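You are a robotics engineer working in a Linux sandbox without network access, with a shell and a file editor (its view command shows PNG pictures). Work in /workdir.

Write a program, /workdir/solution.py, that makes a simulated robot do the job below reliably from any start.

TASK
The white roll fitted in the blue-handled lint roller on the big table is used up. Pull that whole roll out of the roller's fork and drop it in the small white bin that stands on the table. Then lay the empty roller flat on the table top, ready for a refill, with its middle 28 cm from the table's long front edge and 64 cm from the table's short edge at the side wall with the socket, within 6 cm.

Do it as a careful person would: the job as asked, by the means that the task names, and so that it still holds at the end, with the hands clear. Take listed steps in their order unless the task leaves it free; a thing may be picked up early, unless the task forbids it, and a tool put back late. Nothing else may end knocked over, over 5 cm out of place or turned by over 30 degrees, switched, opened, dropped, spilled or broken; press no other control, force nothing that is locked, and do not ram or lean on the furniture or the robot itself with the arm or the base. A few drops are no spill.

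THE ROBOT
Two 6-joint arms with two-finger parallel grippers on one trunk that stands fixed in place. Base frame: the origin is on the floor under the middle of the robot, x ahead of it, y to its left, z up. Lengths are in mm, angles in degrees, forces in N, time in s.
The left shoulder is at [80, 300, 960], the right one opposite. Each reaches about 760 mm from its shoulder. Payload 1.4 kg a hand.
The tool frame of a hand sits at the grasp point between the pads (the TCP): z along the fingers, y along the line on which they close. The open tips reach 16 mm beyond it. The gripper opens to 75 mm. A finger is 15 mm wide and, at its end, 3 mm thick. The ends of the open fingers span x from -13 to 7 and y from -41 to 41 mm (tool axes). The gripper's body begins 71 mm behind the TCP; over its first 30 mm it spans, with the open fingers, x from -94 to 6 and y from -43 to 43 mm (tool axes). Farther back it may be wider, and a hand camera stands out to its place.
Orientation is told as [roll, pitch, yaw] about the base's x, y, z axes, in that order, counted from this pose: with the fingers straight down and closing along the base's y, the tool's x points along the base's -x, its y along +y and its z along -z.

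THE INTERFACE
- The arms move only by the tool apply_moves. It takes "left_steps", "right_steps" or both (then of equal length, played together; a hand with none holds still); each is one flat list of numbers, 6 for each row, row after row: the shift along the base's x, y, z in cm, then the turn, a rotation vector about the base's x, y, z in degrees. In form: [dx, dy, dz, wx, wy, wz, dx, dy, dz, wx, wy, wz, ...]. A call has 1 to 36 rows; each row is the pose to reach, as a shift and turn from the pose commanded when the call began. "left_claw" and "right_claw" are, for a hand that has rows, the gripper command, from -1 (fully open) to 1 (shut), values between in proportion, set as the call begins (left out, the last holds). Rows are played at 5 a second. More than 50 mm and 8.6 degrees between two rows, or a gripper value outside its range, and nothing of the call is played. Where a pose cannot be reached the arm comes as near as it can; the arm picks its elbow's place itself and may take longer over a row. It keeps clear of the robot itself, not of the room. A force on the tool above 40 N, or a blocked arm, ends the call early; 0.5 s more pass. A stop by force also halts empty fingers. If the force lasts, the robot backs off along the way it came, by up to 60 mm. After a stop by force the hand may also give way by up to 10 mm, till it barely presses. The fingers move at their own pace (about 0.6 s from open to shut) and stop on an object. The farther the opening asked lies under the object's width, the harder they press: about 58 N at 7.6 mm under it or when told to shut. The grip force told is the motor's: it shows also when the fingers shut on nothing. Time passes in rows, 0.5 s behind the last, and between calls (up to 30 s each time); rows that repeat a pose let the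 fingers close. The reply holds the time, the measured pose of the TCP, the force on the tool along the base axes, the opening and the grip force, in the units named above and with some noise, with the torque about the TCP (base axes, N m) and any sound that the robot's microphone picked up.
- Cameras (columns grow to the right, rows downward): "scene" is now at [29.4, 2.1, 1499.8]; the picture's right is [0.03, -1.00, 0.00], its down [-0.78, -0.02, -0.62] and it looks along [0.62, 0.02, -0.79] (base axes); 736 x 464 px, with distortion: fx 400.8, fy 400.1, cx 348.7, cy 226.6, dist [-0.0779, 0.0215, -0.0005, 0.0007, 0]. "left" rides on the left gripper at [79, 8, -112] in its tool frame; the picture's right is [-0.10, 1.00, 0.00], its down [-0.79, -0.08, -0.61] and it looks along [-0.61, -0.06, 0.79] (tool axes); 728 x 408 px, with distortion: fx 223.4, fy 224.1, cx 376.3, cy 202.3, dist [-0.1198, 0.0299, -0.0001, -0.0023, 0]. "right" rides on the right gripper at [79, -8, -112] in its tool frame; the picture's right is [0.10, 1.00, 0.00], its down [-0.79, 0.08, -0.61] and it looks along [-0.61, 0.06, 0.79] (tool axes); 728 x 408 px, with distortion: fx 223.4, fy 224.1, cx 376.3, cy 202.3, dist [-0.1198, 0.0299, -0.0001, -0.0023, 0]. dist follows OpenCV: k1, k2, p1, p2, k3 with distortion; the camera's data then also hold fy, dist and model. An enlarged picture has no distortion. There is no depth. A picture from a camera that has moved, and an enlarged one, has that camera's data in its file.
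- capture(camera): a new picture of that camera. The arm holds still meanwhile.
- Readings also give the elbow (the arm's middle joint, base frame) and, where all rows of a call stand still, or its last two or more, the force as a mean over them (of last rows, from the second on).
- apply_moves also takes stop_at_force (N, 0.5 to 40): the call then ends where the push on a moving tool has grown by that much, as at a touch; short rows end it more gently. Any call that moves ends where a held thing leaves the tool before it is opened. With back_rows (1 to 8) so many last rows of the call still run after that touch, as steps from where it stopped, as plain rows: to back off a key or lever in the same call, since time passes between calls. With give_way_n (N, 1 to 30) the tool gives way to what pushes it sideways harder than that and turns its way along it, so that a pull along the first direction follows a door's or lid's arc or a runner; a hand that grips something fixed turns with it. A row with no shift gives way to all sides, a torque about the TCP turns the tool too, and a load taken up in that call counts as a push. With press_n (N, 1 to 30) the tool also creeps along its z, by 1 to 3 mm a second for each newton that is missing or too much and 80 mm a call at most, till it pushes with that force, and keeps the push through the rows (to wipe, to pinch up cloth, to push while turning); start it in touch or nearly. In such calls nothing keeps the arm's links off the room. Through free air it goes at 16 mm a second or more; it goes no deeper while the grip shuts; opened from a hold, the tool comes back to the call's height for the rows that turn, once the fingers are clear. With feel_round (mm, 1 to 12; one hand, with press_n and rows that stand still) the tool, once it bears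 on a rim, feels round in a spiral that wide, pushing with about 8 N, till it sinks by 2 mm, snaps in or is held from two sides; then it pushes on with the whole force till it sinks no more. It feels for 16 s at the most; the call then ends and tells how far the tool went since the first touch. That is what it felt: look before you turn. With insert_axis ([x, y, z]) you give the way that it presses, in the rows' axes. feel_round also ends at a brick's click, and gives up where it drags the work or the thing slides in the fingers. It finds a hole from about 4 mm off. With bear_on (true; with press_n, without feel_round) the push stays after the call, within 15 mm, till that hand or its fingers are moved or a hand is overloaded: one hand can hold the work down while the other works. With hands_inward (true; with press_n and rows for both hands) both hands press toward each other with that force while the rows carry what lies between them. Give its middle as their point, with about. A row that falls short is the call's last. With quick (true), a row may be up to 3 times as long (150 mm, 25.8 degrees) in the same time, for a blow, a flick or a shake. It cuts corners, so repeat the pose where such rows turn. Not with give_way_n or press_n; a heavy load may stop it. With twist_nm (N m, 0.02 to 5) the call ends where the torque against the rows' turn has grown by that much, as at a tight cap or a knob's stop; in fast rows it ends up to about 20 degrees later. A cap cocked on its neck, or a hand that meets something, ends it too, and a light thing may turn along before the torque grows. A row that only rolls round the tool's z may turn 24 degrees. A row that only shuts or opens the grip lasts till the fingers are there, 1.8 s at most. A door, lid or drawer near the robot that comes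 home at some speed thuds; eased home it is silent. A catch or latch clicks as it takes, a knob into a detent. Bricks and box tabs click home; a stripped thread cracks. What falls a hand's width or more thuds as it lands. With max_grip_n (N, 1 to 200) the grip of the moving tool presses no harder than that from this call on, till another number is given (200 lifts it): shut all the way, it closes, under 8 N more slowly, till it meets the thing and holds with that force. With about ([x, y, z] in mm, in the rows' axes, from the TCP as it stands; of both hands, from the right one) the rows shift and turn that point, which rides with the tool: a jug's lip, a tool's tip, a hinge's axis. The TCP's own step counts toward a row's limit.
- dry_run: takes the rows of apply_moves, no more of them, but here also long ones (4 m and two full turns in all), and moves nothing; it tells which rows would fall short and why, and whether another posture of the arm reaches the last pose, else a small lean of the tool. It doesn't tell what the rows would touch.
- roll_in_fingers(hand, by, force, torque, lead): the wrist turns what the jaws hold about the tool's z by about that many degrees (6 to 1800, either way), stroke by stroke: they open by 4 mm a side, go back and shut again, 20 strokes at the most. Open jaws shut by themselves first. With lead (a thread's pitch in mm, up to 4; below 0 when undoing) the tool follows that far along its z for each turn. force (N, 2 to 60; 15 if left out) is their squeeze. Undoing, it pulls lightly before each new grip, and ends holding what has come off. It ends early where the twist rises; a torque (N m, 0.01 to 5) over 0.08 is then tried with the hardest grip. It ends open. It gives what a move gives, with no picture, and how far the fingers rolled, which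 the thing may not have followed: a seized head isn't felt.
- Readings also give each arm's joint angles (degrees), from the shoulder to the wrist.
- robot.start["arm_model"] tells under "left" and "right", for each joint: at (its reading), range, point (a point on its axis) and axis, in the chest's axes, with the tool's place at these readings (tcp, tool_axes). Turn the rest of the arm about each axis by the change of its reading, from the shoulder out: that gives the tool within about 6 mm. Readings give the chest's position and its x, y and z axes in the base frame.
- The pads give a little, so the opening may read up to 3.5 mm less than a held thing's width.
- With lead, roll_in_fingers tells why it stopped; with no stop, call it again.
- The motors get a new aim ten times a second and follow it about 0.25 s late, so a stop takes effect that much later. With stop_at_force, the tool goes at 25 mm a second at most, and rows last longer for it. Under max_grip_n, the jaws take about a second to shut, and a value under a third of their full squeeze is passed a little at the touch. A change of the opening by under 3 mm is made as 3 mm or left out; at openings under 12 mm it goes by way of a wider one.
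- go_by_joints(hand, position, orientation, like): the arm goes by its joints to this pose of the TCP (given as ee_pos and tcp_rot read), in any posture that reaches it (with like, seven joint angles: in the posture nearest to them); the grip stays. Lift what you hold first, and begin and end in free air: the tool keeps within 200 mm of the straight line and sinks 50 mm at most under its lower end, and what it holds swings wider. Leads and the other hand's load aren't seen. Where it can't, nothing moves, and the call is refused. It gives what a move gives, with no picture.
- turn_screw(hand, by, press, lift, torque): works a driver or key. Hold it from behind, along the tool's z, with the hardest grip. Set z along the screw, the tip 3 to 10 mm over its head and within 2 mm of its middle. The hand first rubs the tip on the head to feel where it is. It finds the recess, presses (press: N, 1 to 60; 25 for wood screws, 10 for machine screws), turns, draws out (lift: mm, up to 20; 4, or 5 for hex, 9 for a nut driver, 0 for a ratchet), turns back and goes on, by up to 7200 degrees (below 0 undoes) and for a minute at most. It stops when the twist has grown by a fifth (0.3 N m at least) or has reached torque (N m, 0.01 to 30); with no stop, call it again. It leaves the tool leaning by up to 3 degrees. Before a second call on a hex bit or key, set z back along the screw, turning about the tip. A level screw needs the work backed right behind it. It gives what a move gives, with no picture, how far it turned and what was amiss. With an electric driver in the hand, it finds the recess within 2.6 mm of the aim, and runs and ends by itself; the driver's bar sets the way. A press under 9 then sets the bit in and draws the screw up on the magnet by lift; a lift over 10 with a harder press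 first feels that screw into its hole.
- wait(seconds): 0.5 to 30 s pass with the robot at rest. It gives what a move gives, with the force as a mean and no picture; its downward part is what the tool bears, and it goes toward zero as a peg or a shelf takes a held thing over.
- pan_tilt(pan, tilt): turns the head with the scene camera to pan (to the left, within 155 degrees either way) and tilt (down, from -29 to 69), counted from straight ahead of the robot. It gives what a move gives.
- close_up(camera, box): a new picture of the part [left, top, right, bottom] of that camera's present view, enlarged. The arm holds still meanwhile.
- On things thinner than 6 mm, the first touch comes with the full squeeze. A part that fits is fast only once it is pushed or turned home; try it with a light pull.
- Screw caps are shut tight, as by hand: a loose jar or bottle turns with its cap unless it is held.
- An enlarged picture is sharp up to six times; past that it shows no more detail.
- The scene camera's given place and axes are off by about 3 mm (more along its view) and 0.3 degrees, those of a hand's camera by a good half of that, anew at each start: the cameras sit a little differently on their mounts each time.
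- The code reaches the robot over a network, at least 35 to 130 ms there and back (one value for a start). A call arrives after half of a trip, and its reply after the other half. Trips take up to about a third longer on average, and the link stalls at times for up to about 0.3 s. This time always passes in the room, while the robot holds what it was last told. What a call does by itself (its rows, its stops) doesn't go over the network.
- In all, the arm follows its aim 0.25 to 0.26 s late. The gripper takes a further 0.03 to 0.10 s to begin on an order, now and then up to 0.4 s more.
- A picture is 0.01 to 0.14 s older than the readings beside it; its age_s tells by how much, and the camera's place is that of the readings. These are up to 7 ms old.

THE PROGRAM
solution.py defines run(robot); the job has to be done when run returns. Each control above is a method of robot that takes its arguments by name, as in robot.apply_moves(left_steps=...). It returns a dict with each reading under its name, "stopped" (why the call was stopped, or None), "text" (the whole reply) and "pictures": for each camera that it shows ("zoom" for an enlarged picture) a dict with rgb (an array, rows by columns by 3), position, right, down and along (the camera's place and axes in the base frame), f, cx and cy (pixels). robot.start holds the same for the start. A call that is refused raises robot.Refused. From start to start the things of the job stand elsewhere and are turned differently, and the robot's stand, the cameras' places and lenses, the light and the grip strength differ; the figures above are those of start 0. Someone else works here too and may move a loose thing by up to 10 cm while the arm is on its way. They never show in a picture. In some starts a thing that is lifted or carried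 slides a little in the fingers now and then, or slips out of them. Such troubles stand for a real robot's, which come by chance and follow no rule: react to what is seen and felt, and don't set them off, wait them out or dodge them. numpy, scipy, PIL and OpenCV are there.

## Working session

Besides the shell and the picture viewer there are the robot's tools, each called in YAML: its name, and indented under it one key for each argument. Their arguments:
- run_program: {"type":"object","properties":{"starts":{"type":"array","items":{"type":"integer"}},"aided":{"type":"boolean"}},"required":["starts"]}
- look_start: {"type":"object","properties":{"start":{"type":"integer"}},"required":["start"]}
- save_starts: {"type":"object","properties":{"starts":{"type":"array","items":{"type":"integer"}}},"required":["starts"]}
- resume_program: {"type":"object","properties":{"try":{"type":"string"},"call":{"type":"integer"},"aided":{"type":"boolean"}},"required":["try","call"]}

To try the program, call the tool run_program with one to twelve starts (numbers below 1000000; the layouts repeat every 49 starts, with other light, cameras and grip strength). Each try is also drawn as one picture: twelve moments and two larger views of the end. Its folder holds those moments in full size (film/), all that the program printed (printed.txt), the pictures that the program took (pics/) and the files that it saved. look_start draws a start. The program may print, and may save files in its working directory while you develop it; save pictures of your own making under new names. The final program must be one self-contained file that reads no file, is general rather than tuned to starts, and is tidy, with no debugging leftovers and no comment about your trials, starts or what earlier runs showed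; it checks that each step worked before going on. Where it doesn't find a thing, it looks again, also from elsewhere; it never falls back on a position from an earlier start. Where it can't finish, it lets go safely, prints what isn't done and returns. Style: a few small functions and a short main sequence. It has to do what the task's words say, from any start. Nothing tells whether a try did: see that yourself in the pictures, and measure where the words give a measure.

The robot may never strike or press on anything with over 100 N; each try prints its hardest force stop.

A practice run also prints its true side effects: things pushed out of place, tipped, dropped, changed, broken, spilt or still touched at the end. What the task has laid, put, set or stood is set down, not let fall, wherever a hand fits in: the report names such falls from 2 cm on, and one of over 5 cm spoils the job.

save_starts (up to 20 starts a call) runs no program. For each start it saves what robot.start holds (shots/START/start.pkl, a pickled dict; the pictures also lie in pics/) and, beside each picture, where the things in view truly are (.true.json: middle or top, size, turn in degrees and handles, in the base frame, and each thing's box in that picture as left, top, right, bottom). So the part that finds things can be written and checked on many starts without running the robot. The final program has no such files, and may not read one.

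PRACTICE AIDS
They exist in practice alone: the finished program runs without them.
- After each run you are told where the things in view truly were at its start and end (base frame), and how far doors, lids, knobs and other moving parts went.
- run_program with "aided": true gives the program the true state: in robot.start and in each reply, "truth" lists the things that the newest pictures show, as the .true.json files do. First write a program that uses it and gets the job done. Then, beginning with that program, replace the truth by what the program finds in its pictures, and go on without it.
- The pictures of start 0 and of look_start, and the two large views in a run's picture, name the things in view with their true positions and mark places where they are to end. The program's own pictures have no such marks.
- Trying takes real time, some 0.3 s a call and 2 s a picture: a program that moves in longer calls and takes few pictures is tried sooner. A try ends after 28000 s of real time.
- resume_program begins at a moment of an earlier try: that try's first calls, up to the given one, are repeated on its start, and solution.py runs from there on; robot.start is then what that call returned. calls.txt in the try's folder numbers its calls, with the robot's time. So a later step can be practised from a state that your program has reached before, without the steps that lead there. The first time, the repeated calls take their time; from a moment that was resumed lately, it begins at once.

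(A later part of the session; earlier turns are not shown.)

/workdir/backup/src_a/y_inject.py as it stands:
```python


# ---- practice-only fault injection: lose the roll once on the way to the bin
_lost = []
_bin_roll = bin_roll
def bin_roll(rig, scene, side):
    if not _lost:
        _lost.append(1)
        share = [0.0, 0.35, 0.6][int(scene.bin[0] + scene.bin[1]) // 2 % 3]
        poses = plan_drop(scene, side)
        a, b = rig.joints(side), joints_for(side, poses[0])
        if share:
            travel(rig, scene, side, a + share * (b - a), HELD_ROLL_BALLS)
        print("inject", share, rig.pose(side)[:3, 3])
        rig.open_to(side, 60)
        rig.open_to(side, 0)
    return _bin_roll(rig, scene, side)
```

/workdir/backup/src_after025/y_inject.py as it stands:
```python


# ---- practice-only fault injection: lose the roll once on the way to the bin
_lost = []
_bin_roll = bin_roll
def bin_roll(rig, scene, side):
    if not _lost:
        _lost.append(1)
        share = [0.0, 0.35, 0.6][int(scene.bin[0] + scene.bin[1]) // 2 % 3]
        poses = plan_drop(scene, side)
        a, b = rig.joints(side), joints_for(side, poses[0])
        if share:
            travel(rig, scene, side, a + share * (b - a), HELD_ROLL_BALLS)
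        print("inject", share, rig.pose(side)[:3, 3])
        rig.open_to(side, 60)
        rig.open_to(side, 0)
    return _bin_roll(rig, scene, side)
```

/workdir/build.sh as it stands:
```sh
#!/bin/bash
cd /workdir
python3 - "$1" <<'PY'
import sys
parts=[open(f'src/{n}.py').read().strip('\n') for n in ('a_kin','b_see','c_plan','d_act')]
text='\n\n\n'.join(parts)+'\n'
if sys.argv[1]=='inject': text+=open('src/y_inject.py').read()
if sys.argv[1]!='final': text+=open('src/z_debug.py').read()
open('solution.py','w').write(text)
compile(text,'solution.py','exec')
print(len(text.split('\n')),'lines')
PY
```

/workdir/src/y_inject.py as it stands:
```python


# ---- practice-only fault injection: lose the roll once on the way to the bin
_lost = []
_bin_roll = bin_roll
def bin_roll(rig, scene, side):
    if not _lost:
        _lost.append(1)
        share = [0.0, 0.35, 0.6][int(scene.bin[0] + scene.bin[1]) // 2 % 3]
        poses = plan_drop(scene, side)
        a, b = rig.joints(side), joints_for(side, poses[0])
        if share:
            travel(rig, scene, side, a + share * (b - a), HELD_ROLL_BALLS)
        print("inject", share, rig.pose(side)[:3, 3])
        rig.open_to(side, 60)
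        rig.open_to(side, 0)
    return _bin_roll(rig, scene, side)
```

resume_program:
  try: "033_start1009"
  call: 113

```text
start 1009: the program ran to its end; ended at 200 s after 40 calls; force stops 1, the hardest at 40 N; side effects: none; picture: runs/034_start1009/film.png
truly, at the start (base frame, mm): blue lint roller middle [412.0, 273.0, 774.0], turned -129.0 degrees; table bin middle [442.0, 36.0, 820.0], turned 67.0 degrees; clothes care table top [547.0, 371.0, 760.0], turned -45.0 degrees; blue roller drum middle [468.0, 226.0, 779.0], turned to 0.0 degrees (shut 0.0, open 360.0); blue roller's outer sheet middle [679.0, 240.0, 780.0], its own corners [[664.0, 289.0, 807.0], [717.0, 207.0, 807.0], [687.0, 187.0, 802.0], [634.0, 269.0, 802.0]], 48% lying open; wrapped refill drum middle [788.0, 329.0, 779.0], turned to 0.0 degrees (shut 0.0, open 360.0); refill wrapper middle [788.0, 329.0, 780.0], its own corners [[745.0, 351.0, 799.0], [830.0, 302.0, 799.0], [829.0, 301.0, 799.0], [744.0, 350.0, 799.0]], 37% lying open; polo shirt middle [394.0, 719.0, 762.0], its own corners (two of the hem, then the upper outer ends) [[6.0, 684.0, 762.0], [358.0, 331.0, 762.0], [774.0, 558.0, 761.0], [233.0, 1100.0, 761.0]], the middle of its top edge [615.0, 940.0, 762.0], 100% lying open; top care table drawer middle [750.0, -207.0, 618.0], slid to 0.0 (shut 0.0, open 359.0)
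truly, at the end (base frame, mm): blue lint roller middle [520.0, 112.0, 768.0], turned -131.0 degrees; blue roller's fitted roll middle [440.0, 47.0, 817.0], turned -82.0 degrees; table bin middle [443.0, 36.0, 820.0], turned 67.0 degrees; clothes care table top [547.0, 371.0, 760.0], turned -45.0 degrees; polo shirt middle [394.0, 719.0, 762.0], its own corners (two of the hem, then the upper outer ends) [[6.0, 684.0, 762.0], [358.0, 331.0, 762.0], [774.0, 558.0, 761.0], [233.0, 1100.0, 761.0]], the middle of its top edge [615.0, 940.0, 762.0], 100% lying open
truly, parts that move: blue roller drum turns from 0 (shut) to 360 (open) degrees: 0 at the start, -0.8 to 173.7 on the way, 173.7 at the end; wrapped refill drum turns from 0 (shut) to 360 (open) degrees: 0 at the start, 0 to 0 on the way, 0 at the end; top care table drawer slides from 0 (shut) to 359 (open) mm: 0 at the start, 0 to 0 on the way, 0 at the end; fabric spray pump slides from 0 (shut) to 5 (open) mm: -0 at the start, -0 to -0 on the way, -0 at the end
```

```bash
cd /workdir && grep -E "laid|<< look|plan_to" runs/034_start1009/log.txt | tail -4 | cut -c1-130; ./build.sh final; awk 'length>120{print FILENAME": "FNR" "length}' solution.py; python3 -m pyflakes solution.py 2>&1 | head; grep -niE "debug|truth|start [0-9]|trial|open\(|TODO" solution.py; cp solution.py backup/final_b.py; cp -r src backup/src_b
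```

```text
<< plan_to_goal Carry(left grasp [ 18.9 -54.9  17.4 180.   30.    8. ] to mid [525.6 114.2] hd 140 n 20) 0.3s
<< laid (array([522.9, 114.3]), 140)
<< look Scene(rol [578.5  66.9 139.6] loaded False mid [522.9 114.3] bin [446.  36.] goal [525.6  98.2] binned True loose None) 1.
<< plan_to_goal None 0.0s
1024 lines
python3.13: No module named pyflakes
```

run_program:
  starts: [2009,2010,2011,2012,2013,2014,2015,2016,2017,2018,2019,2020]

```text
start 2009: the program ran to its end; ended at 214 s after 160 calls; force stops 0; side effects: none; picture: runs/035_start2009/film.png
truly, at the start (base frame, mm): blue lint roller middle [562.0, 169.0, 774.0], turned 60.0 degrees; table bin middle [547.0, -147.0, 820.0], turned 25.0 degrees; clothes care table top [547.0, 371.0, 760.0], turned -45.0 degrees; blue roller drum middle [497.0, 206.0, 779.0], turned to 0.0 degrees (shut 0.0, open 360.0); blue roller's outer sheet middle [679.0, 240.0, 780.0], its own corners [[664.0, 289.0, 807.0], [717.0, 207.0, 807.0], [687.0, 187.0, 802.0], [634.0, 269.0, 802.0]], 48% lying open; wrapped refill drum middle [788.0, 329.0, 779.0], turned to 0.0 degrees (shut 0.0, open 360.0); wrapped refill roll middle [788.0, 329.0, 779.0], turned -30.0 degrees; refill wrapper middle [788.0, 329.0, 780.0], its own corners [[745.0, 351.0, 799.0], [830.0, 302.0, 799.0], [829.0, 301.0, 799.0], [744.0, 350.0, 799.0]], 37% lying open; polo shirt middle [394.0, 719.0, 762.0], its own corners (two of the hem, then the upper outer ends) [[6.0, 684.0, 762.0], [358.0, 331.0, 762.0], [774.0, 558.0, 761.0], [233.0, 1100.0, 761.0]], the middle of its top edge [615.0, 940.0, 762.0], 100% lying open
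truly, at the end (base frame, mm): blue lint roller middle [522.0, 101.0, 768.0], turned 151.0 degrees; blue roller's fitted roll middle [561.0, -138.0, 819.0], turned -165.0 degrees; table bin middle [548.0, -147.0, 820.0], turned 24.0 degrees; clothes care table top [547.0, 371.0, 760.0], turned -45.0 degrees; polo shirt middle [394.0, 719.0, 762.0], its own corners (two of the hem, then the upper outer ends) [[6.0, 684.0, 762.0], [358.0, 331.0, 762.0], [774.0, 558.0, 761.0], [233.0, 1100.0, 761.0]], the middle of its top edge [615.0, 940.0, 762.0], 100% lying open
truly, parts that move: blue roller drum turns from 0 (shut) to 360 (open) degrees: 0 at the start, -0.1 to 5.8 on the way, 5.8 at the end; wrapped refill drum turns from 0 (shut) to 360 (open) degrees: 0 at the start, 0 to 0 on the way, 0 at the end; fabric spray pump slides from 0 (shut) to 5 (open) mm: -0 at the start, -0 to -0 on the way, -0 at the end; top care table drawer slides from 0 (shut) to 359 (open) mm: 0 at the start, 0 to 0 on the way, 0 at the end

start 2010: the program ran to its end; ended at 205 s after 166 calls; force stops 0; side effects: none; picture: runs/035_start2010/film.png
truly, at the start (base frame, mm): blue lint roller middle [453.0, 176.0, 774.0], turned -40.0 degrees; table bin middle [417.0, -62.0, 820.0], turned -109.0 degrees; clothes care table top [547.0, 371.0, 760.0], turned -45.0 degrees; blue roller drum middle [501.0, 232.0, 779.0], turned to 0.0 degrees (shut 0.0, open 360.0); blue roller's outer sheet middle [679.0, 240.0, 780.0], its own corners [[664.0, 289.0, 807.0], [717.0, 207.0, 807.0], [687.0, 187.0, 802.0], [634.0, 269.0, 802.0]], 48% lying open; wrapped refill drum middle [788.0, 329.0, 779.0], turned to 0.0 degrees (shut 0.0, open 360.0); refill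 wrapper middle [788.0, 329.0, 780.0], its own corners [[745.0, 351.0, 799.0], [830.0, 302.0, 799.0], [829.0, 301.0, 799.0], [744.0, 350.0, 799.0]], 37% lying open; polo shirt middle [394.0, 719.0, 762.0], its own corners (two of the hem, then the upper outer ends) [[6.0, 684.0, 762.0], [358.0, 331.0, 762.0], [774.0, 558.0, 761.0], [233.0, 1100.0, 761.0]], the middle of its top edge [615.0, 940.0, 762.0], 100% lying open
truly, at the end (base frame, mm): blue lint roller middle [535.0, 91.0, 768.0], turned 169.0 degrees; blue roller's fitted roll middle [431.0, -61.0, 817.0], turned 163.0 degrees; table bin middle [418.0, -62.0, 820.0], turned -109.0 degrees; clothes care table top [547.0, 371.0, 760.0], turned -45.0 degrees; polo shirt middle [394.0, 719.0, 762.0], its own corners (two of the hem, then the upper outer ends) [[6.0, 684.0, 762.0], [358.0, 331.0, 762.0], [774.0, 558.0, 761.0], [233.0, 1100.0, 761.0]], the middle of its top edge [615.0, 940.0, 762.0], 100% lying open
truly, parts that move: blue roller drum turns from 0 (shut) to 360 (open) degrees: 0 at the start, -16.7 to 1.5 on the way, -16.7 at the end; wrapped refill drum turns from 0 (shut) to 360 (open) degrees: 0 at the start, 0 to 0 on the way, 0 at the end; top care table drawer slides from 0 (shut) to 359 (open) mm: 0 at the start, 0 to 0 on the way, 0 at the end; fabric spray pump slides from 0 (shut) to 5 (open) mm: -0 at the start, -0 to -0 on the way, -0 at the end

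start 2011: the program ran to its end; ended at 207 s after 168 calls; force stops 0; side effects: none; picture: runs/035_start2011/film.png
truly, at the start (base frame, mm): blue lint roller middle [493.0, 100.0, 774.0], turned 154.0 degrees; table bin middle [511.0, -149.0, 820.0], turned -103.0 degrees; clothes care table top [583.0, 335.0, 760.0], turned -45.0 degrees; blue roller drum middle [461.0, 34.0, 779.0], turned to 0.0 degrees (shut 0.0, open 360.0); blue roller's outer sheet middle [714.0, 205.0, 780.0], its own corners [[699.0, 254.0, 807.0], [752.0, 171.0, 807.0], [722.0, 152.0, 802.0], [669.0, 234.0, 802.0]], 48% lying open; polo shirt middle [429.0, 684.0, 762.0], its own corners (two of the hem, then the upper outer ends) [[42.0, 649.0, 762.0], [393.0, 295.0, 762.0], [809.0, 522.0, 761.0], [268.0, 1064.0, 761.0]], the middle of its top edge [650.0, 905.0, 762.0], 100% lying open; wrapped refill drum middle [824.0, 293.0, 779.0], turned to 0.0 degrees (shut 0.0, open 360.0); refill wrapper middle [824.0, 293.0, 780.0], its own corners [[780.0, 316.0, 799.0], [865.0, 267.0, 799.0], [864.0, 265.0, 799.0], [779.0, 314.0, 799.0]], 37% lying open
truly, at the end (base frame, mm): blue lint roller middle [560.0, 65.0, 768.0], turned -158.0 degrees; blue roller's fitted roll middle [528.0, -142.0, 820.0], turned -146.0 degrees; table bin middle [512.0, -149.0, 820.0], turned -103.0 degrees; clothes care table top [583.0, 335.0, 760.0], turned -45.0 degrees; polo shirt middle [429.0, 684.0, 762.0], its own corners (two of the hem, then the upper outer ends) [[42.0, 649.0, 762.0], [393.0, 295.0, 762.0], [809.0, 522.0, 761.0], [268.0, 1064.0, 761.0]], the middle of its top edge [650.0, 905.0, 762.0], 100% lying open
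truly, parts that move: blue roller drum turns from 0 (shut) to 360 (open) degrees: 0 at the start, -2.9 to 7.1 on the way, 7.1 at the end; wrapped refill drum turns from 0 (shut) to 360 (open) degrees: 0 at the start, 0 to 0 on the way, 0 at the end; fabric spray pump slides from 0 (shut) to 5 (open) mm: -0 at the start, -0 to -0 on the way, -0 at the end; top care table drawer slides from 0 (shut) to 359 (open) mm: 0 at the start, 0 to 0 on the way, 0 at the end

start 2012: the program ran to its end; ended at 198 s after 153 calls; force stops 0; side effects: none; picture: runs/035_start2012/film.png
truly, at the start (base frame, mm): blue lint roller middle [348.0, 123.0, 774.0], turned 115.0 degrees; blue roller's fitted roll middle [281.0, 91.0, 779.0], turned 115.0 degrees; table bin middle [551.0, -153.0, 820.0], turned 100.0 degrees; clothes care table top [512.0, 335.0, 760.0], turned -45.0 degrees; blue roller drum middle [281.0, 91.0, 779.0], turned to 0.0 degrees (shut 0.0, open 360.0); blue roller's outer sheet middle [643.0, 205.0, 780.0], its own corners [[628.0, 254.0, 807.0], [682.0, 171.0, 807.0], [652.0, 152.0, 802.0], [598.0, 234.0, 802.0]], 48% lying open; wrapped refill drum middle [753.0, 293.0, 779.0], turned to 0.0 degrees (shut 0.0, open 360.0); wrapped refill roll middle [753.0, 293.0, 779.0], turned -30.0 degrees; refill wrapper middle [753.0, 293.0, 780.0], its own corners [[710.0, 316.0, 799.0], [794.0, 267.0, 799.0], [793.0, 265.0, 799.0], [709.0, 314.0, 799.0]], 37% lying open; polo shirt middle [358.0, 684.0, 762.0], its own corners (two of the hem, then the upper outer ends) [[-29.0, 649.0, 762.0], [322.0, 295.0, 762.0], [738.0, 522.0, 761.0], [197.0, 1064.0, 761.0]], the middle of its top edge [580.0, 905.0, 762.0], 100% lying open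; top care table drawer middle [715.0, -243.0, 618.0], slid to 0.0 (shut 0.0, open 359.0); fabric spray pump middle [813.0, 389.0, 912.0], slid to -0.0 (shut 0.0, open 5.0); fabric spray bottle middle [813.0, 389.0, 830.0], turned -45.0 degrees
truly, at the end (base frame, mm): blue lint roller middle [484.0, 68.0, 768.0], turned 150.0 degrees; blue roller's fitted roll middle [564.0, -154.0, 817.0], turned -171.0 degrees; table bin middle [553.0, -153.0, 820.0], turned 100.0 degrees; clothes care table top [512.0, 335.0, 760.0], turned -45.0 degrees; polo shirt middle [358.0, 684.0, 762.0], its own corners (two of the hem, then the upper outer ends) [[-29.0, 649.0, 762.0], [322.0, 295.0, 762.0], [738.0, 522.0, 761.0], [197.0, 1064.0, 761.0]], the middle of its top edge [580.0, 905.0, 762.0], 100% lying open
truly, parts that move: blue roller drum turns from 0 (shut) to 360 (open) degrees: 0 at the start, -12.4 to 0.9 on the way, -12.4 at the end; wrapped refill drum turns from 0 (shut) to 360 (open) degrees: 0 at the start, 0 to 0 on the way, 0 at the end; top care table drawer slides from 0 (shut) to 359 (open) mm: 0 at the start, 0 to 0 on the way, 0 at the end; fabric spray pump slides from 0 (shut) to 5 (open) mm: -0 at the start, -0 to -0 on the way, -0 at the end

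start 2013: the program ran to its end; ended at 211 s after 166 calls; force stops 0; side effects: none; picture: runs/035_start2013/film.png
truly, at the start (base frame, mm): blue lint roller middle [551.0, 70.0, 774.0], turned -76.0 degrees; table bin middle [543.0, -219.0, 820.0], turned 60.0 degrees; clothes care table top [689.0, 229.0, 760.0], turned -45.0 degrees; blue roller drum middle [623.0, 87.0, 779.0], turned to 0.0 degrees (shut 0.0, open 360.0); polo shirt middle [535.0, 578.0, 762.0], its own corners (two of the hem, then the upper outer ends) [[148.0, 543.0, 762.0], [499.0, 189.0, 762.0], [915.0, 416.0, 761.0], [374.0, 958.0, 761.0]], the middle of its top edge [757.0, 799.0, 762.0], 100% lying open
truly, at the end (base frame, mm): blue lint roller middle [649.0, -10.0, 768.0], turned 141.0 degrees; blue roller's fitted roll middle [560.0, -215.0, 819.0], turned -179.0 degrees; table bin middle [544.0, -219.0, 820.0], turned 60.0 degrees; clothes care table top [689.0, 229.0, 760.0], turned -45.0 degrees; polo shirt middle [535.0, 578.0, 762.0], its own corners (two of the hem, then the upper outer ends) [[148.0, 543.0, 762.0], [499.0, 189.0, 762.0], [915.0, 416.0, 761.0], [374.0, 958.0, 761.0]], the middle of its top edge [757.0, 799.0, 762.0], 100% lying open; blue roller drum middle [560.0, -215.0, 819.0], turned to 34.6 degrees (shut 0.0, open 360.0)
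truly, parts that move: blue roller drum turns from 0 (shut) to 360 (open) degrees: 0 at the start, -7.1 to 112.1 on the way, 34.6 at the end; wrapped refill drum turns from 0 (shut) to 360 (open) degrees: 0 at the start, 0 to 0 on the way, 0 at the end

start 2014: the program ran to its end; ended at 221 s after 171 calls; force stops 0; side effects: none; picture: runs/035_start2014/film.png
truly, at the start (base frame, mm): blue lint roller middle [368.0, 69.0, 774.0], turned 123.0 degrees; blue roller's fitted roll middle [306.0, 29.0, 779.0], turned 123.0 degrees; table bin middle [588.0, -178.0, 820.0], turned -137.0 degrees; clothes care table top [583.0, 264.0, 760.0], turned -45.0 degrees; blue roller drum middle [306.0, 29.0, 779.0], turned to 0.0 degrees (shut 0.0, open 360.0); polo shirt middle [429.0, 613.0, 762.0], its own corners (two of the hem, then the upper outer ends) [[42.0, 578.0, 762.0], [393.0, 225.0, 762.0], [809.0, 452.0, 761.0], [268.0, 993.0, 761.0]], the middle of its top edge [650.0, 834.0, 762.0], 100% lying open; blue roller's outer sheet middle [714.0, 134.0, 780.0], its own corners [[699.0, 183.0, 807.0], [752.0, 101.0, 807.0], [722.0, 81.0, 802.0], [669.0, 163.0, 802.0]], 48% lying open
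truly, at the end (base frame, mm): blue lint roller middle [563.0, -10.0, 768.0], turned 130.0 degrees; blue roller's fitted roll middle [605.0, -173.0, 819.0], turned -161.0 degrees; table bin middle [589.0, -178.0, 820.0], turned -137.0 degrees; clothes care table top [583.0, 264.0, 760.0], turned -45.0 degrees; polo shirt middle [429.0, 613.0, 762.0], its own corners (two of the hem, then the upper outer ends) [[42.0, 578.0, 762.0], [393.0, 225.0, 762.0], [809.0, 452.0, 761.0], [268.0, 993.0, 761.0]], the middle of its top edge [650.0, 834.0, 762.0], 100% lying open
truly, parts that move: blue roller drum turns from 0 (shut) to 360 (open) degrees: 0 at the start, -3.4 to 0 on the way, -0.8 at the end; wrapped refill drum turns from 0 (shut) to 360 (open) degrees: 0 at the start, 0 to 0 on the way, 0 at the end

start 2015: the program ran to its end; ended at 209 s after 169 calls; force stops 0; side effects: none; picture: runs/035_start2015/film.png
truly, at the start (base frame, mm): blue lint roller middle [494.0, 106.0, 774.0], turned 107.0 degrees; table bin middle [571.0, -170.0, 820.0], turned -30.0 degrees; clothes care table top [618.0, 300.0, 760.0], turned -45.0 degrees; blue roller drum middle [424.0, 84.0, 779.0], turned to 0.0 degrees (shut 0.0, open 360.0); polo shirt middle [464.0, 649.0, 762.0], its own corners (two of the hem, then the upper outer ends) [[77.0, 613.0, 762.0], [428.0, 260.0, 762.0], [844.0, 487.0, 761.0], [303.0, 1029.0, 761.0]], the middle of its top edge [686.0, 870.0, 762.0], 100% lying open; blue roller's outer sheet middle [749.0, 170.0, 780.0], its own corners [[734.0, 218.0, 807.0], [788.0, 136.0, 807.0], [758.0, 116.0, 802.0], [704.0, 199.0, 802.0]], 48% lying open
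truly, at the end (base frame, mm): blue lint roller middle [609.0, 18.0, 768.0], turned 79.0 degrees; blue roller's fitted roll middle [590.0, -164.0, 820.0], turned -154.0 degrees; table bin middle [572.0, -169.0, 820.0], turned -30.0 degrees; clothes care table top [618.0, 300.0, 760.0], turned -45.0 degrees; polo shirt middle [464.0, 649.0, 762.0], its own corners (two of the hem, then the upper outer ends) [[77.0, 613.0, 762.0], [428.0, 260.0, 762.0], [844.0, 487.0, 761.0], [303.0, 1029.0, 761.0]], the middle of its top edge [686.0, 870.0, 762.0], 100% lying open; dusting cloth middle [39.0, 715.0, 763.0], its own corners [[-75.0, 707.0, 763.0], [44.0, 604.0, 764.0], [149.0, 722.0, 763.0], [30.0, 824.0, 764.0]], 100% lying open
truly, parts that move: blue roller drum turns from 0 (shut) to 360 (open) degrees: 0 at the start, -1.1 to 14.6 on the way, 11.2 at the end; wrapped refill drum turns from 0 (shut) to 360 (open) degrees: 0 at the start, 0 to 0 on the way, 0 at the end; top care table drawer slides from 0 (shut) to 359 (open) mm: 0 at the start, 0 to 0 on the way, 0 at the end

start 2016: the program ran to its end; ended at 160 s after 124 calls; force stops 0; side effects: none; picture: runs/035_start2016/film.png
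truly, at the start (base frame, mm): blue lint roller middle [404.0, 79.0, 774.0], turned -173.0 degrees; blue roller's fitted roll middle [413.0, 6.0, 779.0], turned -173.0 degrees; table bin middle [552.0, -263.0, 820.0], turned -165.0 degrees; clothes care table top [583.0, 264.0, 760.0], turned -45.0 degrees; blue roller drum middle [413.0, 6.0, 779.0], turned to 0.0 degrees (shut 0.0, open 360.0); polo shirt middle [429.0, 613.0, 762.0], its own corners (two of the hem, then the upper outer ends) [[42.0, 578.0, 762.0], [393.0, 225.0, 762.0], [809.0, 452.0, 761.0], [268.0, 993.0, 761.0]], the middle of its top edge [650.0, 834.0, 762.0], 100% lying open; blue roller's outer sheet middle [714.0, 134.0, 780.0], its own corners [[699.0, 183.0, 807.0], [752.0, 101.0, 807.0], [722.0, 81.0, 802.0], [669.0, 163.0, 802.0]], 48% lying open; wrapped refill drum middle [824.0, 223.0, 779.0], turned to 0.0 degrees (shut 0.0, open 360.0); refill wrapper middle [824.0, 223.0, 780.0], its own corners [[780.0, 245.0, 799.0], [865.0, 196.0, 799.0], [864.0, 195.0, 799.0], [779.0, 244.0, 799.0]], 37% lying open
truly, at the end (base frame, mm): blue lint roller middle [577.0, -9.0, 768.0], turned 140.0 degrees; blue roller's fitted roll middle [571.0, -264.0, 820.0], turned 178.0 degrees; table bin middle [552.0, -263.0, 820.0], turned -165.0 degrees; clothes care table top [583.0, 264.0, 760.0], turned -45.0 degrees; polo shirt middle [429.0, 613.0, 762.0], its own corners (two of the hem, then the upper outer ends) [[42.0, 578.0, 762.0], [393.0, 225.0, 762.0], [809.0, 452.0, 761.0], [268.0, 993.0, 761.0]], the middle of its top edge [650.0, 834.0, 762.0], 100% lying open; blue roller drum middle [571.0, -264.0, 820.0], turned to 17.3 degrees (shut 0.0, open 360.0)
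truly, parts that move: blue roller drum turns from 0 (shut) to 360 (open) degrees: 0 at the start, -0.1 to 19.5 on the way, 17.3 at the end; wrapped refill drum turns from 0 (shut) to 360 (open) degrees: 0 at the start, 0 to 0 on the way, 0 at the end; top care table drawer slides from 0 (shut) to 359 (open) mm: 0 at the start, 0 to 0 on the way, 0 at the end

start 2017: the program ran to its end; ended at 207 s after 167 calls; force stops 0; side effects: none; picture: runs/035_start2017/film.png
truly, at the start (base frame, mm): blue lint roller middle [381.0, 89.0, 774.0], turned 130.0 degrees; blue roller's fitted roll middle [325.0, 42.0, 779.0], turned 130.0 degrees; table bin middle [643.0, -254.0, 820.0], turned 168.0 degrees; clothes care table top [583.0, 264.0, 760.0], turned -45.0 degrees; blue roller drum middle [325.0, 42.0, 779.0], turned to 0.0 degrees (shut 0.0, open 360.0); polo shirt middle [429.0, 613.0, 762.0], its own corners (two of the hem, then the upper outer ends) [[42.0, 578.0, 762.0], [393.0, 225.0, 762.0], [809.0, 452.0, 761.0], [268.0, 993.0, 761.0]], the middle of its top edge [650.0, 834.0, 762.0], 100% lying open; blue roller's outer sheet middle [714.0, 134.0, 780.0], its own corners [[699.0, 183.0, 807.0], [752.0, 101.0, 807.0], [722.0, 81.0, 802.0], [669.0, 163.0, 802.0]], 48% lying open; wrapped refill drum middle [824.0, 223.0, 779.0], turned to 0.0 degrees (shut 0.0, open 360.0); refill wrapper middle [824.0, 223.0, 780.0], its own corners [[780.0, 245.0, 799.0], [865.0, 196.0, 799.0], [864.0, 195.0, 799.0], [779.0, 244.0, 799.0]], 37% lying open
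truly, at the end (base frame, mm): blue lint roller middle [546.0, 4.0, 768.0], turned 150.0 degrees; blue roller's fitted roll middle [655.0, -256.0, 817.0], turned -174.0 degrees; table bin middle [644.0, -254.0, 820.0], turned 168.0 degrees; clothes care table top [583.0, 264.0, 760.0], turned -45.0 degrees; polo shirt middle [429.0, 613.0, 762.0], its own corners (two of the hem, then the upper outer ends) [[42.0, 578.0, 762.0], [393.0, 225.0, 762.0], [809.0, 452.0, 761.0], [268.0, 993.0, 761.0]], the middle of its top edge [650.0, 834.0, 762.0], 100% lying open
truly, parts that move: blue roller drum turns from 0 (shut) to 360 (open) degrees: 0 at the start, -11.7 to 0.7 on the way, -11.7 at the end; wrapped refill drum turns from 0 (shut) to 360 (open) degrees: 0 at the start, 0 to 0 on the way, 0 at the end; top care table drawer slides from 0 (shut) to 359 (open) mm: 0 at the start, 0 to 0 on the way, 0 at the end

start 2018: the program ran to its end; ended at 196 s after 160 calls; force stops 0; side effects: none; picture: runs/035_start2018/film.png
truly, at the start (base frame, mm): blue lint roller middle [431.0, 148.0, 774.0], turned -140.0 degrees; table bin middle [504.0, -166.0, 820.0], turned -56.0 degrees; clothes care table top [547.0, 371.0, 760.0], turned -45.0 degrees; blue roller drum middle [478.0, 92.0, 779.0], turned to 0.0 degrees (shut 0.0, open 360.0); blue roller's outer sheet middle [679.0, 240.0, 780.0], its own corners [[664.0, 289.0, 807.0], [717.0, 207.0, 807.0], [687.0, 187.0, 802.0], [634.0, 269.0, 802.0]], 48% lying open; wrapped refill drum middle [788.0, 329.0, 779.0], turned to 0.0 degrees (shut 0.0, open 360.0); refill wrapper middle [788.0, 329.0, 780.0], its own corners [[745.0, 351.0, 799.0], [830.0, 302.0, 799.0], [829.0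, 301.0, 799.0], [744.0, 350.0, 799.0]], 37% lying open; polo shirt middle [394.0, 719.0, 762.0], its own corners (two of the hem, then the upper outer ends) [[6.0, 684.0, 762.0], [358.0, 331.0, 762.0], [774.0, 558.0, 761.0], [233.0, 1100.0, 761.0]], the middle of its top edge [615.0, 940.0, 762.0], 100% lying open
truly, at the end (base frame, mm): blue lint roller middle [525.0, 100.0, 768.0], turned 140.0 degrees; blue roller's fitted roll middle [520.0, -160.0, 819.0], turned -166.0 degrees; table bin middle [505.0, -166.0, 820.0], turned -56.0 degrees; clothes care table top [547.0, 371.0, 760.0], turned -45.0 degrees; polo shirt middle [394.0, 719.0, 762.0], its own corners (two of the hem, then the upper outer ends) [[6.0, 684.0, 762.0], [358.0, 331.0, 762.0], [774.0, 558.0, 761.0], [233.0, 1100.0, 761.0]], the middle of its top edge [615.0, 940.0, 762.0], 100% lying open
truly, parts that move: blue roller drum turns from 0 (shut) to 360 (open) degrees: 0 at the start, -45.5 to 0 on the way, -43 at the end; wrapped refill drum turns from 0 (shut) to 360 (open) degrees: 0 at the start, 0 to 0 on the way, 0 at the end; top care table drawer slides from 0 (shut) to 359 (open) mm: 0 at the start, 0 to 0 on the way, 0 at the end; fabric spray pump slides from 0 (shut) to 5 (open) mm: -0 at the start, -0 to -0 on the way, -0 at the end

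start 2019: the program ran to its end; ended at 235 s after 196 calls; force stops 0; side effects: none; picture: runs/035_start2019/film.png
truly, at the start (base frame, mm): blue lint roller middle [322.0, -69.0, 773.0], turned -46.0 degrees; table bin middle [516.0, -228.0, 820.0], turned -24.0 degrees; clothes care table top [512.0, 335.0, 760.0], turned -45.0 degrees; blue roller's outer sheet middle [643.0, 205.0, 780.0], its own corners [[628.0, 254.0, 807.0], [682.0, 171.0, 807.0], [652.0, 152.0, 802.0], [598.0, 234.0, 802.0]], 48% lying open; blue roller drum middle [375.0, -18.0, 779.0], turned to -0.7 degrees (shut 0.0, open 360.0); wrapped refill drum middle [753.0, 293.0, 779.0], turned to 0.0 degrees (shut 0.0, open 360.0); wrapped refill roll middle [753.0, 293.0, 779.0], turned -30.0 degrees; refill wrapper middle [753.0, 293.0, 780.0], its own corners [[710.0, 316.0, 799.0], [794.0, 267.0, 799.0], [793.0, 265.0, 799.0], [709.0, 314.0, 799.0]], 37% lying open; polo shirt middle [358.0, 684.0, 762.0], its own corners (two of the hem, then the upper outer ends) [[-29.0, 649.0, 762.0], [322.0, 295.0, 762.0], [738.0, 522.0, 761.0], [197.0, 1064.0, 761.0]], the middle of its top edge [580.0, 905.0, 762.0], 100% lying open; top care table drawer middle [715.0, -243.0, 618.0], slid to 0.0 (shut 0.0, open 359.0); fabric spray pump middle [813.0, 389.0, 912.0], slid to -0.0 (shut 0.0, open 5.0); fabric spray bottle middle [813.0, 389.0, 830.0], turned -45.0 degrees
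truly, at the end (base frame, mm): blue lint roller middle [487.0, 66.0, 768.0], turned 170.0 degrees; blue roller's fitted roll middle [463.0, -186.0, 818.0], turned 148.0 degrees; table bin middle [450.0, -179.0, 820.0], turned -24.0 degrees; clothes care table top [512.0, 335.0, 760.0], turned -45.0 degrees; polo shirt middle [358.0, 684.0, 762.0], its own corners (two of the hem, then the upper outer ends) [[-29.0, 649.0, 762.0], [322.0, 295.0, 762.0], [738.0, 522.0, 761.0], [197.0, 1064.0, 761.0]], the middle of its top edge [580.0, 905.0, 762.0], 100% lying open; blue roller drum middle [463.0, -186.0, 818.0], turned to -25.7 degrees (shut 0.0, open 360.0)
truly, parts that move: blue roller drum turns from 0 (shut) to 360 (open) degrees: -0.7 at the start, -25.7 to -0.5 on the way, -25.7 at the end; wrapped refill drum turns from 0 (shut) to 360 (open) degrees: 0 at the start, 0 to 0 on the way, 0 at the end; top care table drawer slides from 0 (shut) to 359 (open) mm: 0 at the start, 0 to 0 on the way, 0 at the end; fabric spray pump slides from 0 (shut) to 5 (open) mm: -0 at the start, -0 to -0 on the way, -0 at the end
Step broken off: stopped in row 1 (left hand): the held thing left the tool; the commanded pose is now the measured one

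start 2020: the program ran to its end; ended at 199 s after 161 calls; force stops 0; side effects: none; picture: runs/035_start2020/film.png
truly, at the start (base frame, mm): blue lint roller middle [395.0, 182.0, 774.0], turned -103.0 degrees; table bin middle [600.0, -163.0, 820.0], turned 120.0 degrees; clothes care table top [583.0, 335.0, 760.0], turned -45.0 degrees; blue roller drum middle [467.0, 166.0, 779.0], turned to 0.0 degrees (shut 0.0, open 360.0); blue roller's outer sheet middle [714.0, 205.0, 780.0], its own corners [[699.0, 254.0, 807.0], [752.0, 171.0, 807.0], [722.0, 152.0, 802.0], [669.0, 234.0, 802.0]], 48% lying open; polo shirt middle [429.0, 684.0, 762.0], its own corners (two of the hem, then the upper outer ends) [[42.0, 649.0, 762.0], [393.0, 295.0, 762.0], [809.0, 522.0, 761.0], [268.0, 1064.0, 761.0]], the middle of its top edge [650.0, 905.0, 762.0], 100% lying open; wrapped refill drum middle [824.0, 293.0, 779.0], turned to 0.0 degrees (shut 0.0, open 360.0); refill wrapper middle [824.0, 293.0, 780.0], its own corners [[780.0, 316.0, 799.0], [865.0, 267.0, 799.0], [864.0, 265.0, 799.0], [779.0, 314.0, 799.0]], 37% lying open
truly, at the end (base frame, mm): blue lint roller middle [569.0, 66.0, 768.0], turned -149.0 degrees; blue roller's fitted roll middle [615.0, -164.0, 817.0], turned -171.0 degrees; table bin middle [601.0, -163.0, 820.0], turned 120.0 degrees; clothes care table top [583.0, 335.0, 760.0], turned -45.0 degrees; polo shirt middle [429.0, 684.0, 762.0], its own corners (two of the hem, then the upper outer ends) [[42.0, 649.0, 762.0], [393.0, 295.0, 762.0], [809.0, 522.0, 761.0], [268.0, 1064.0, 761.0]], the middle of its top edge [650.0, 905.0, 762.0], 100% lying open
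truly, parts that move: blue roller drum turns from 0 (shut) to 360 (open) degrees: 0 at the start, -2.3 to 19.2 on the way, 19.2 at the end; wrapped refill drum turns from 0 (shut) to 360 (open) degrees: 0 at the start, 0 to 0 on the way, 0 at the end; top care table drawer slides from 0 (shut) to 359 (open) mm: 0 at the start, 0 to 0 on the way, 0 at the end
```

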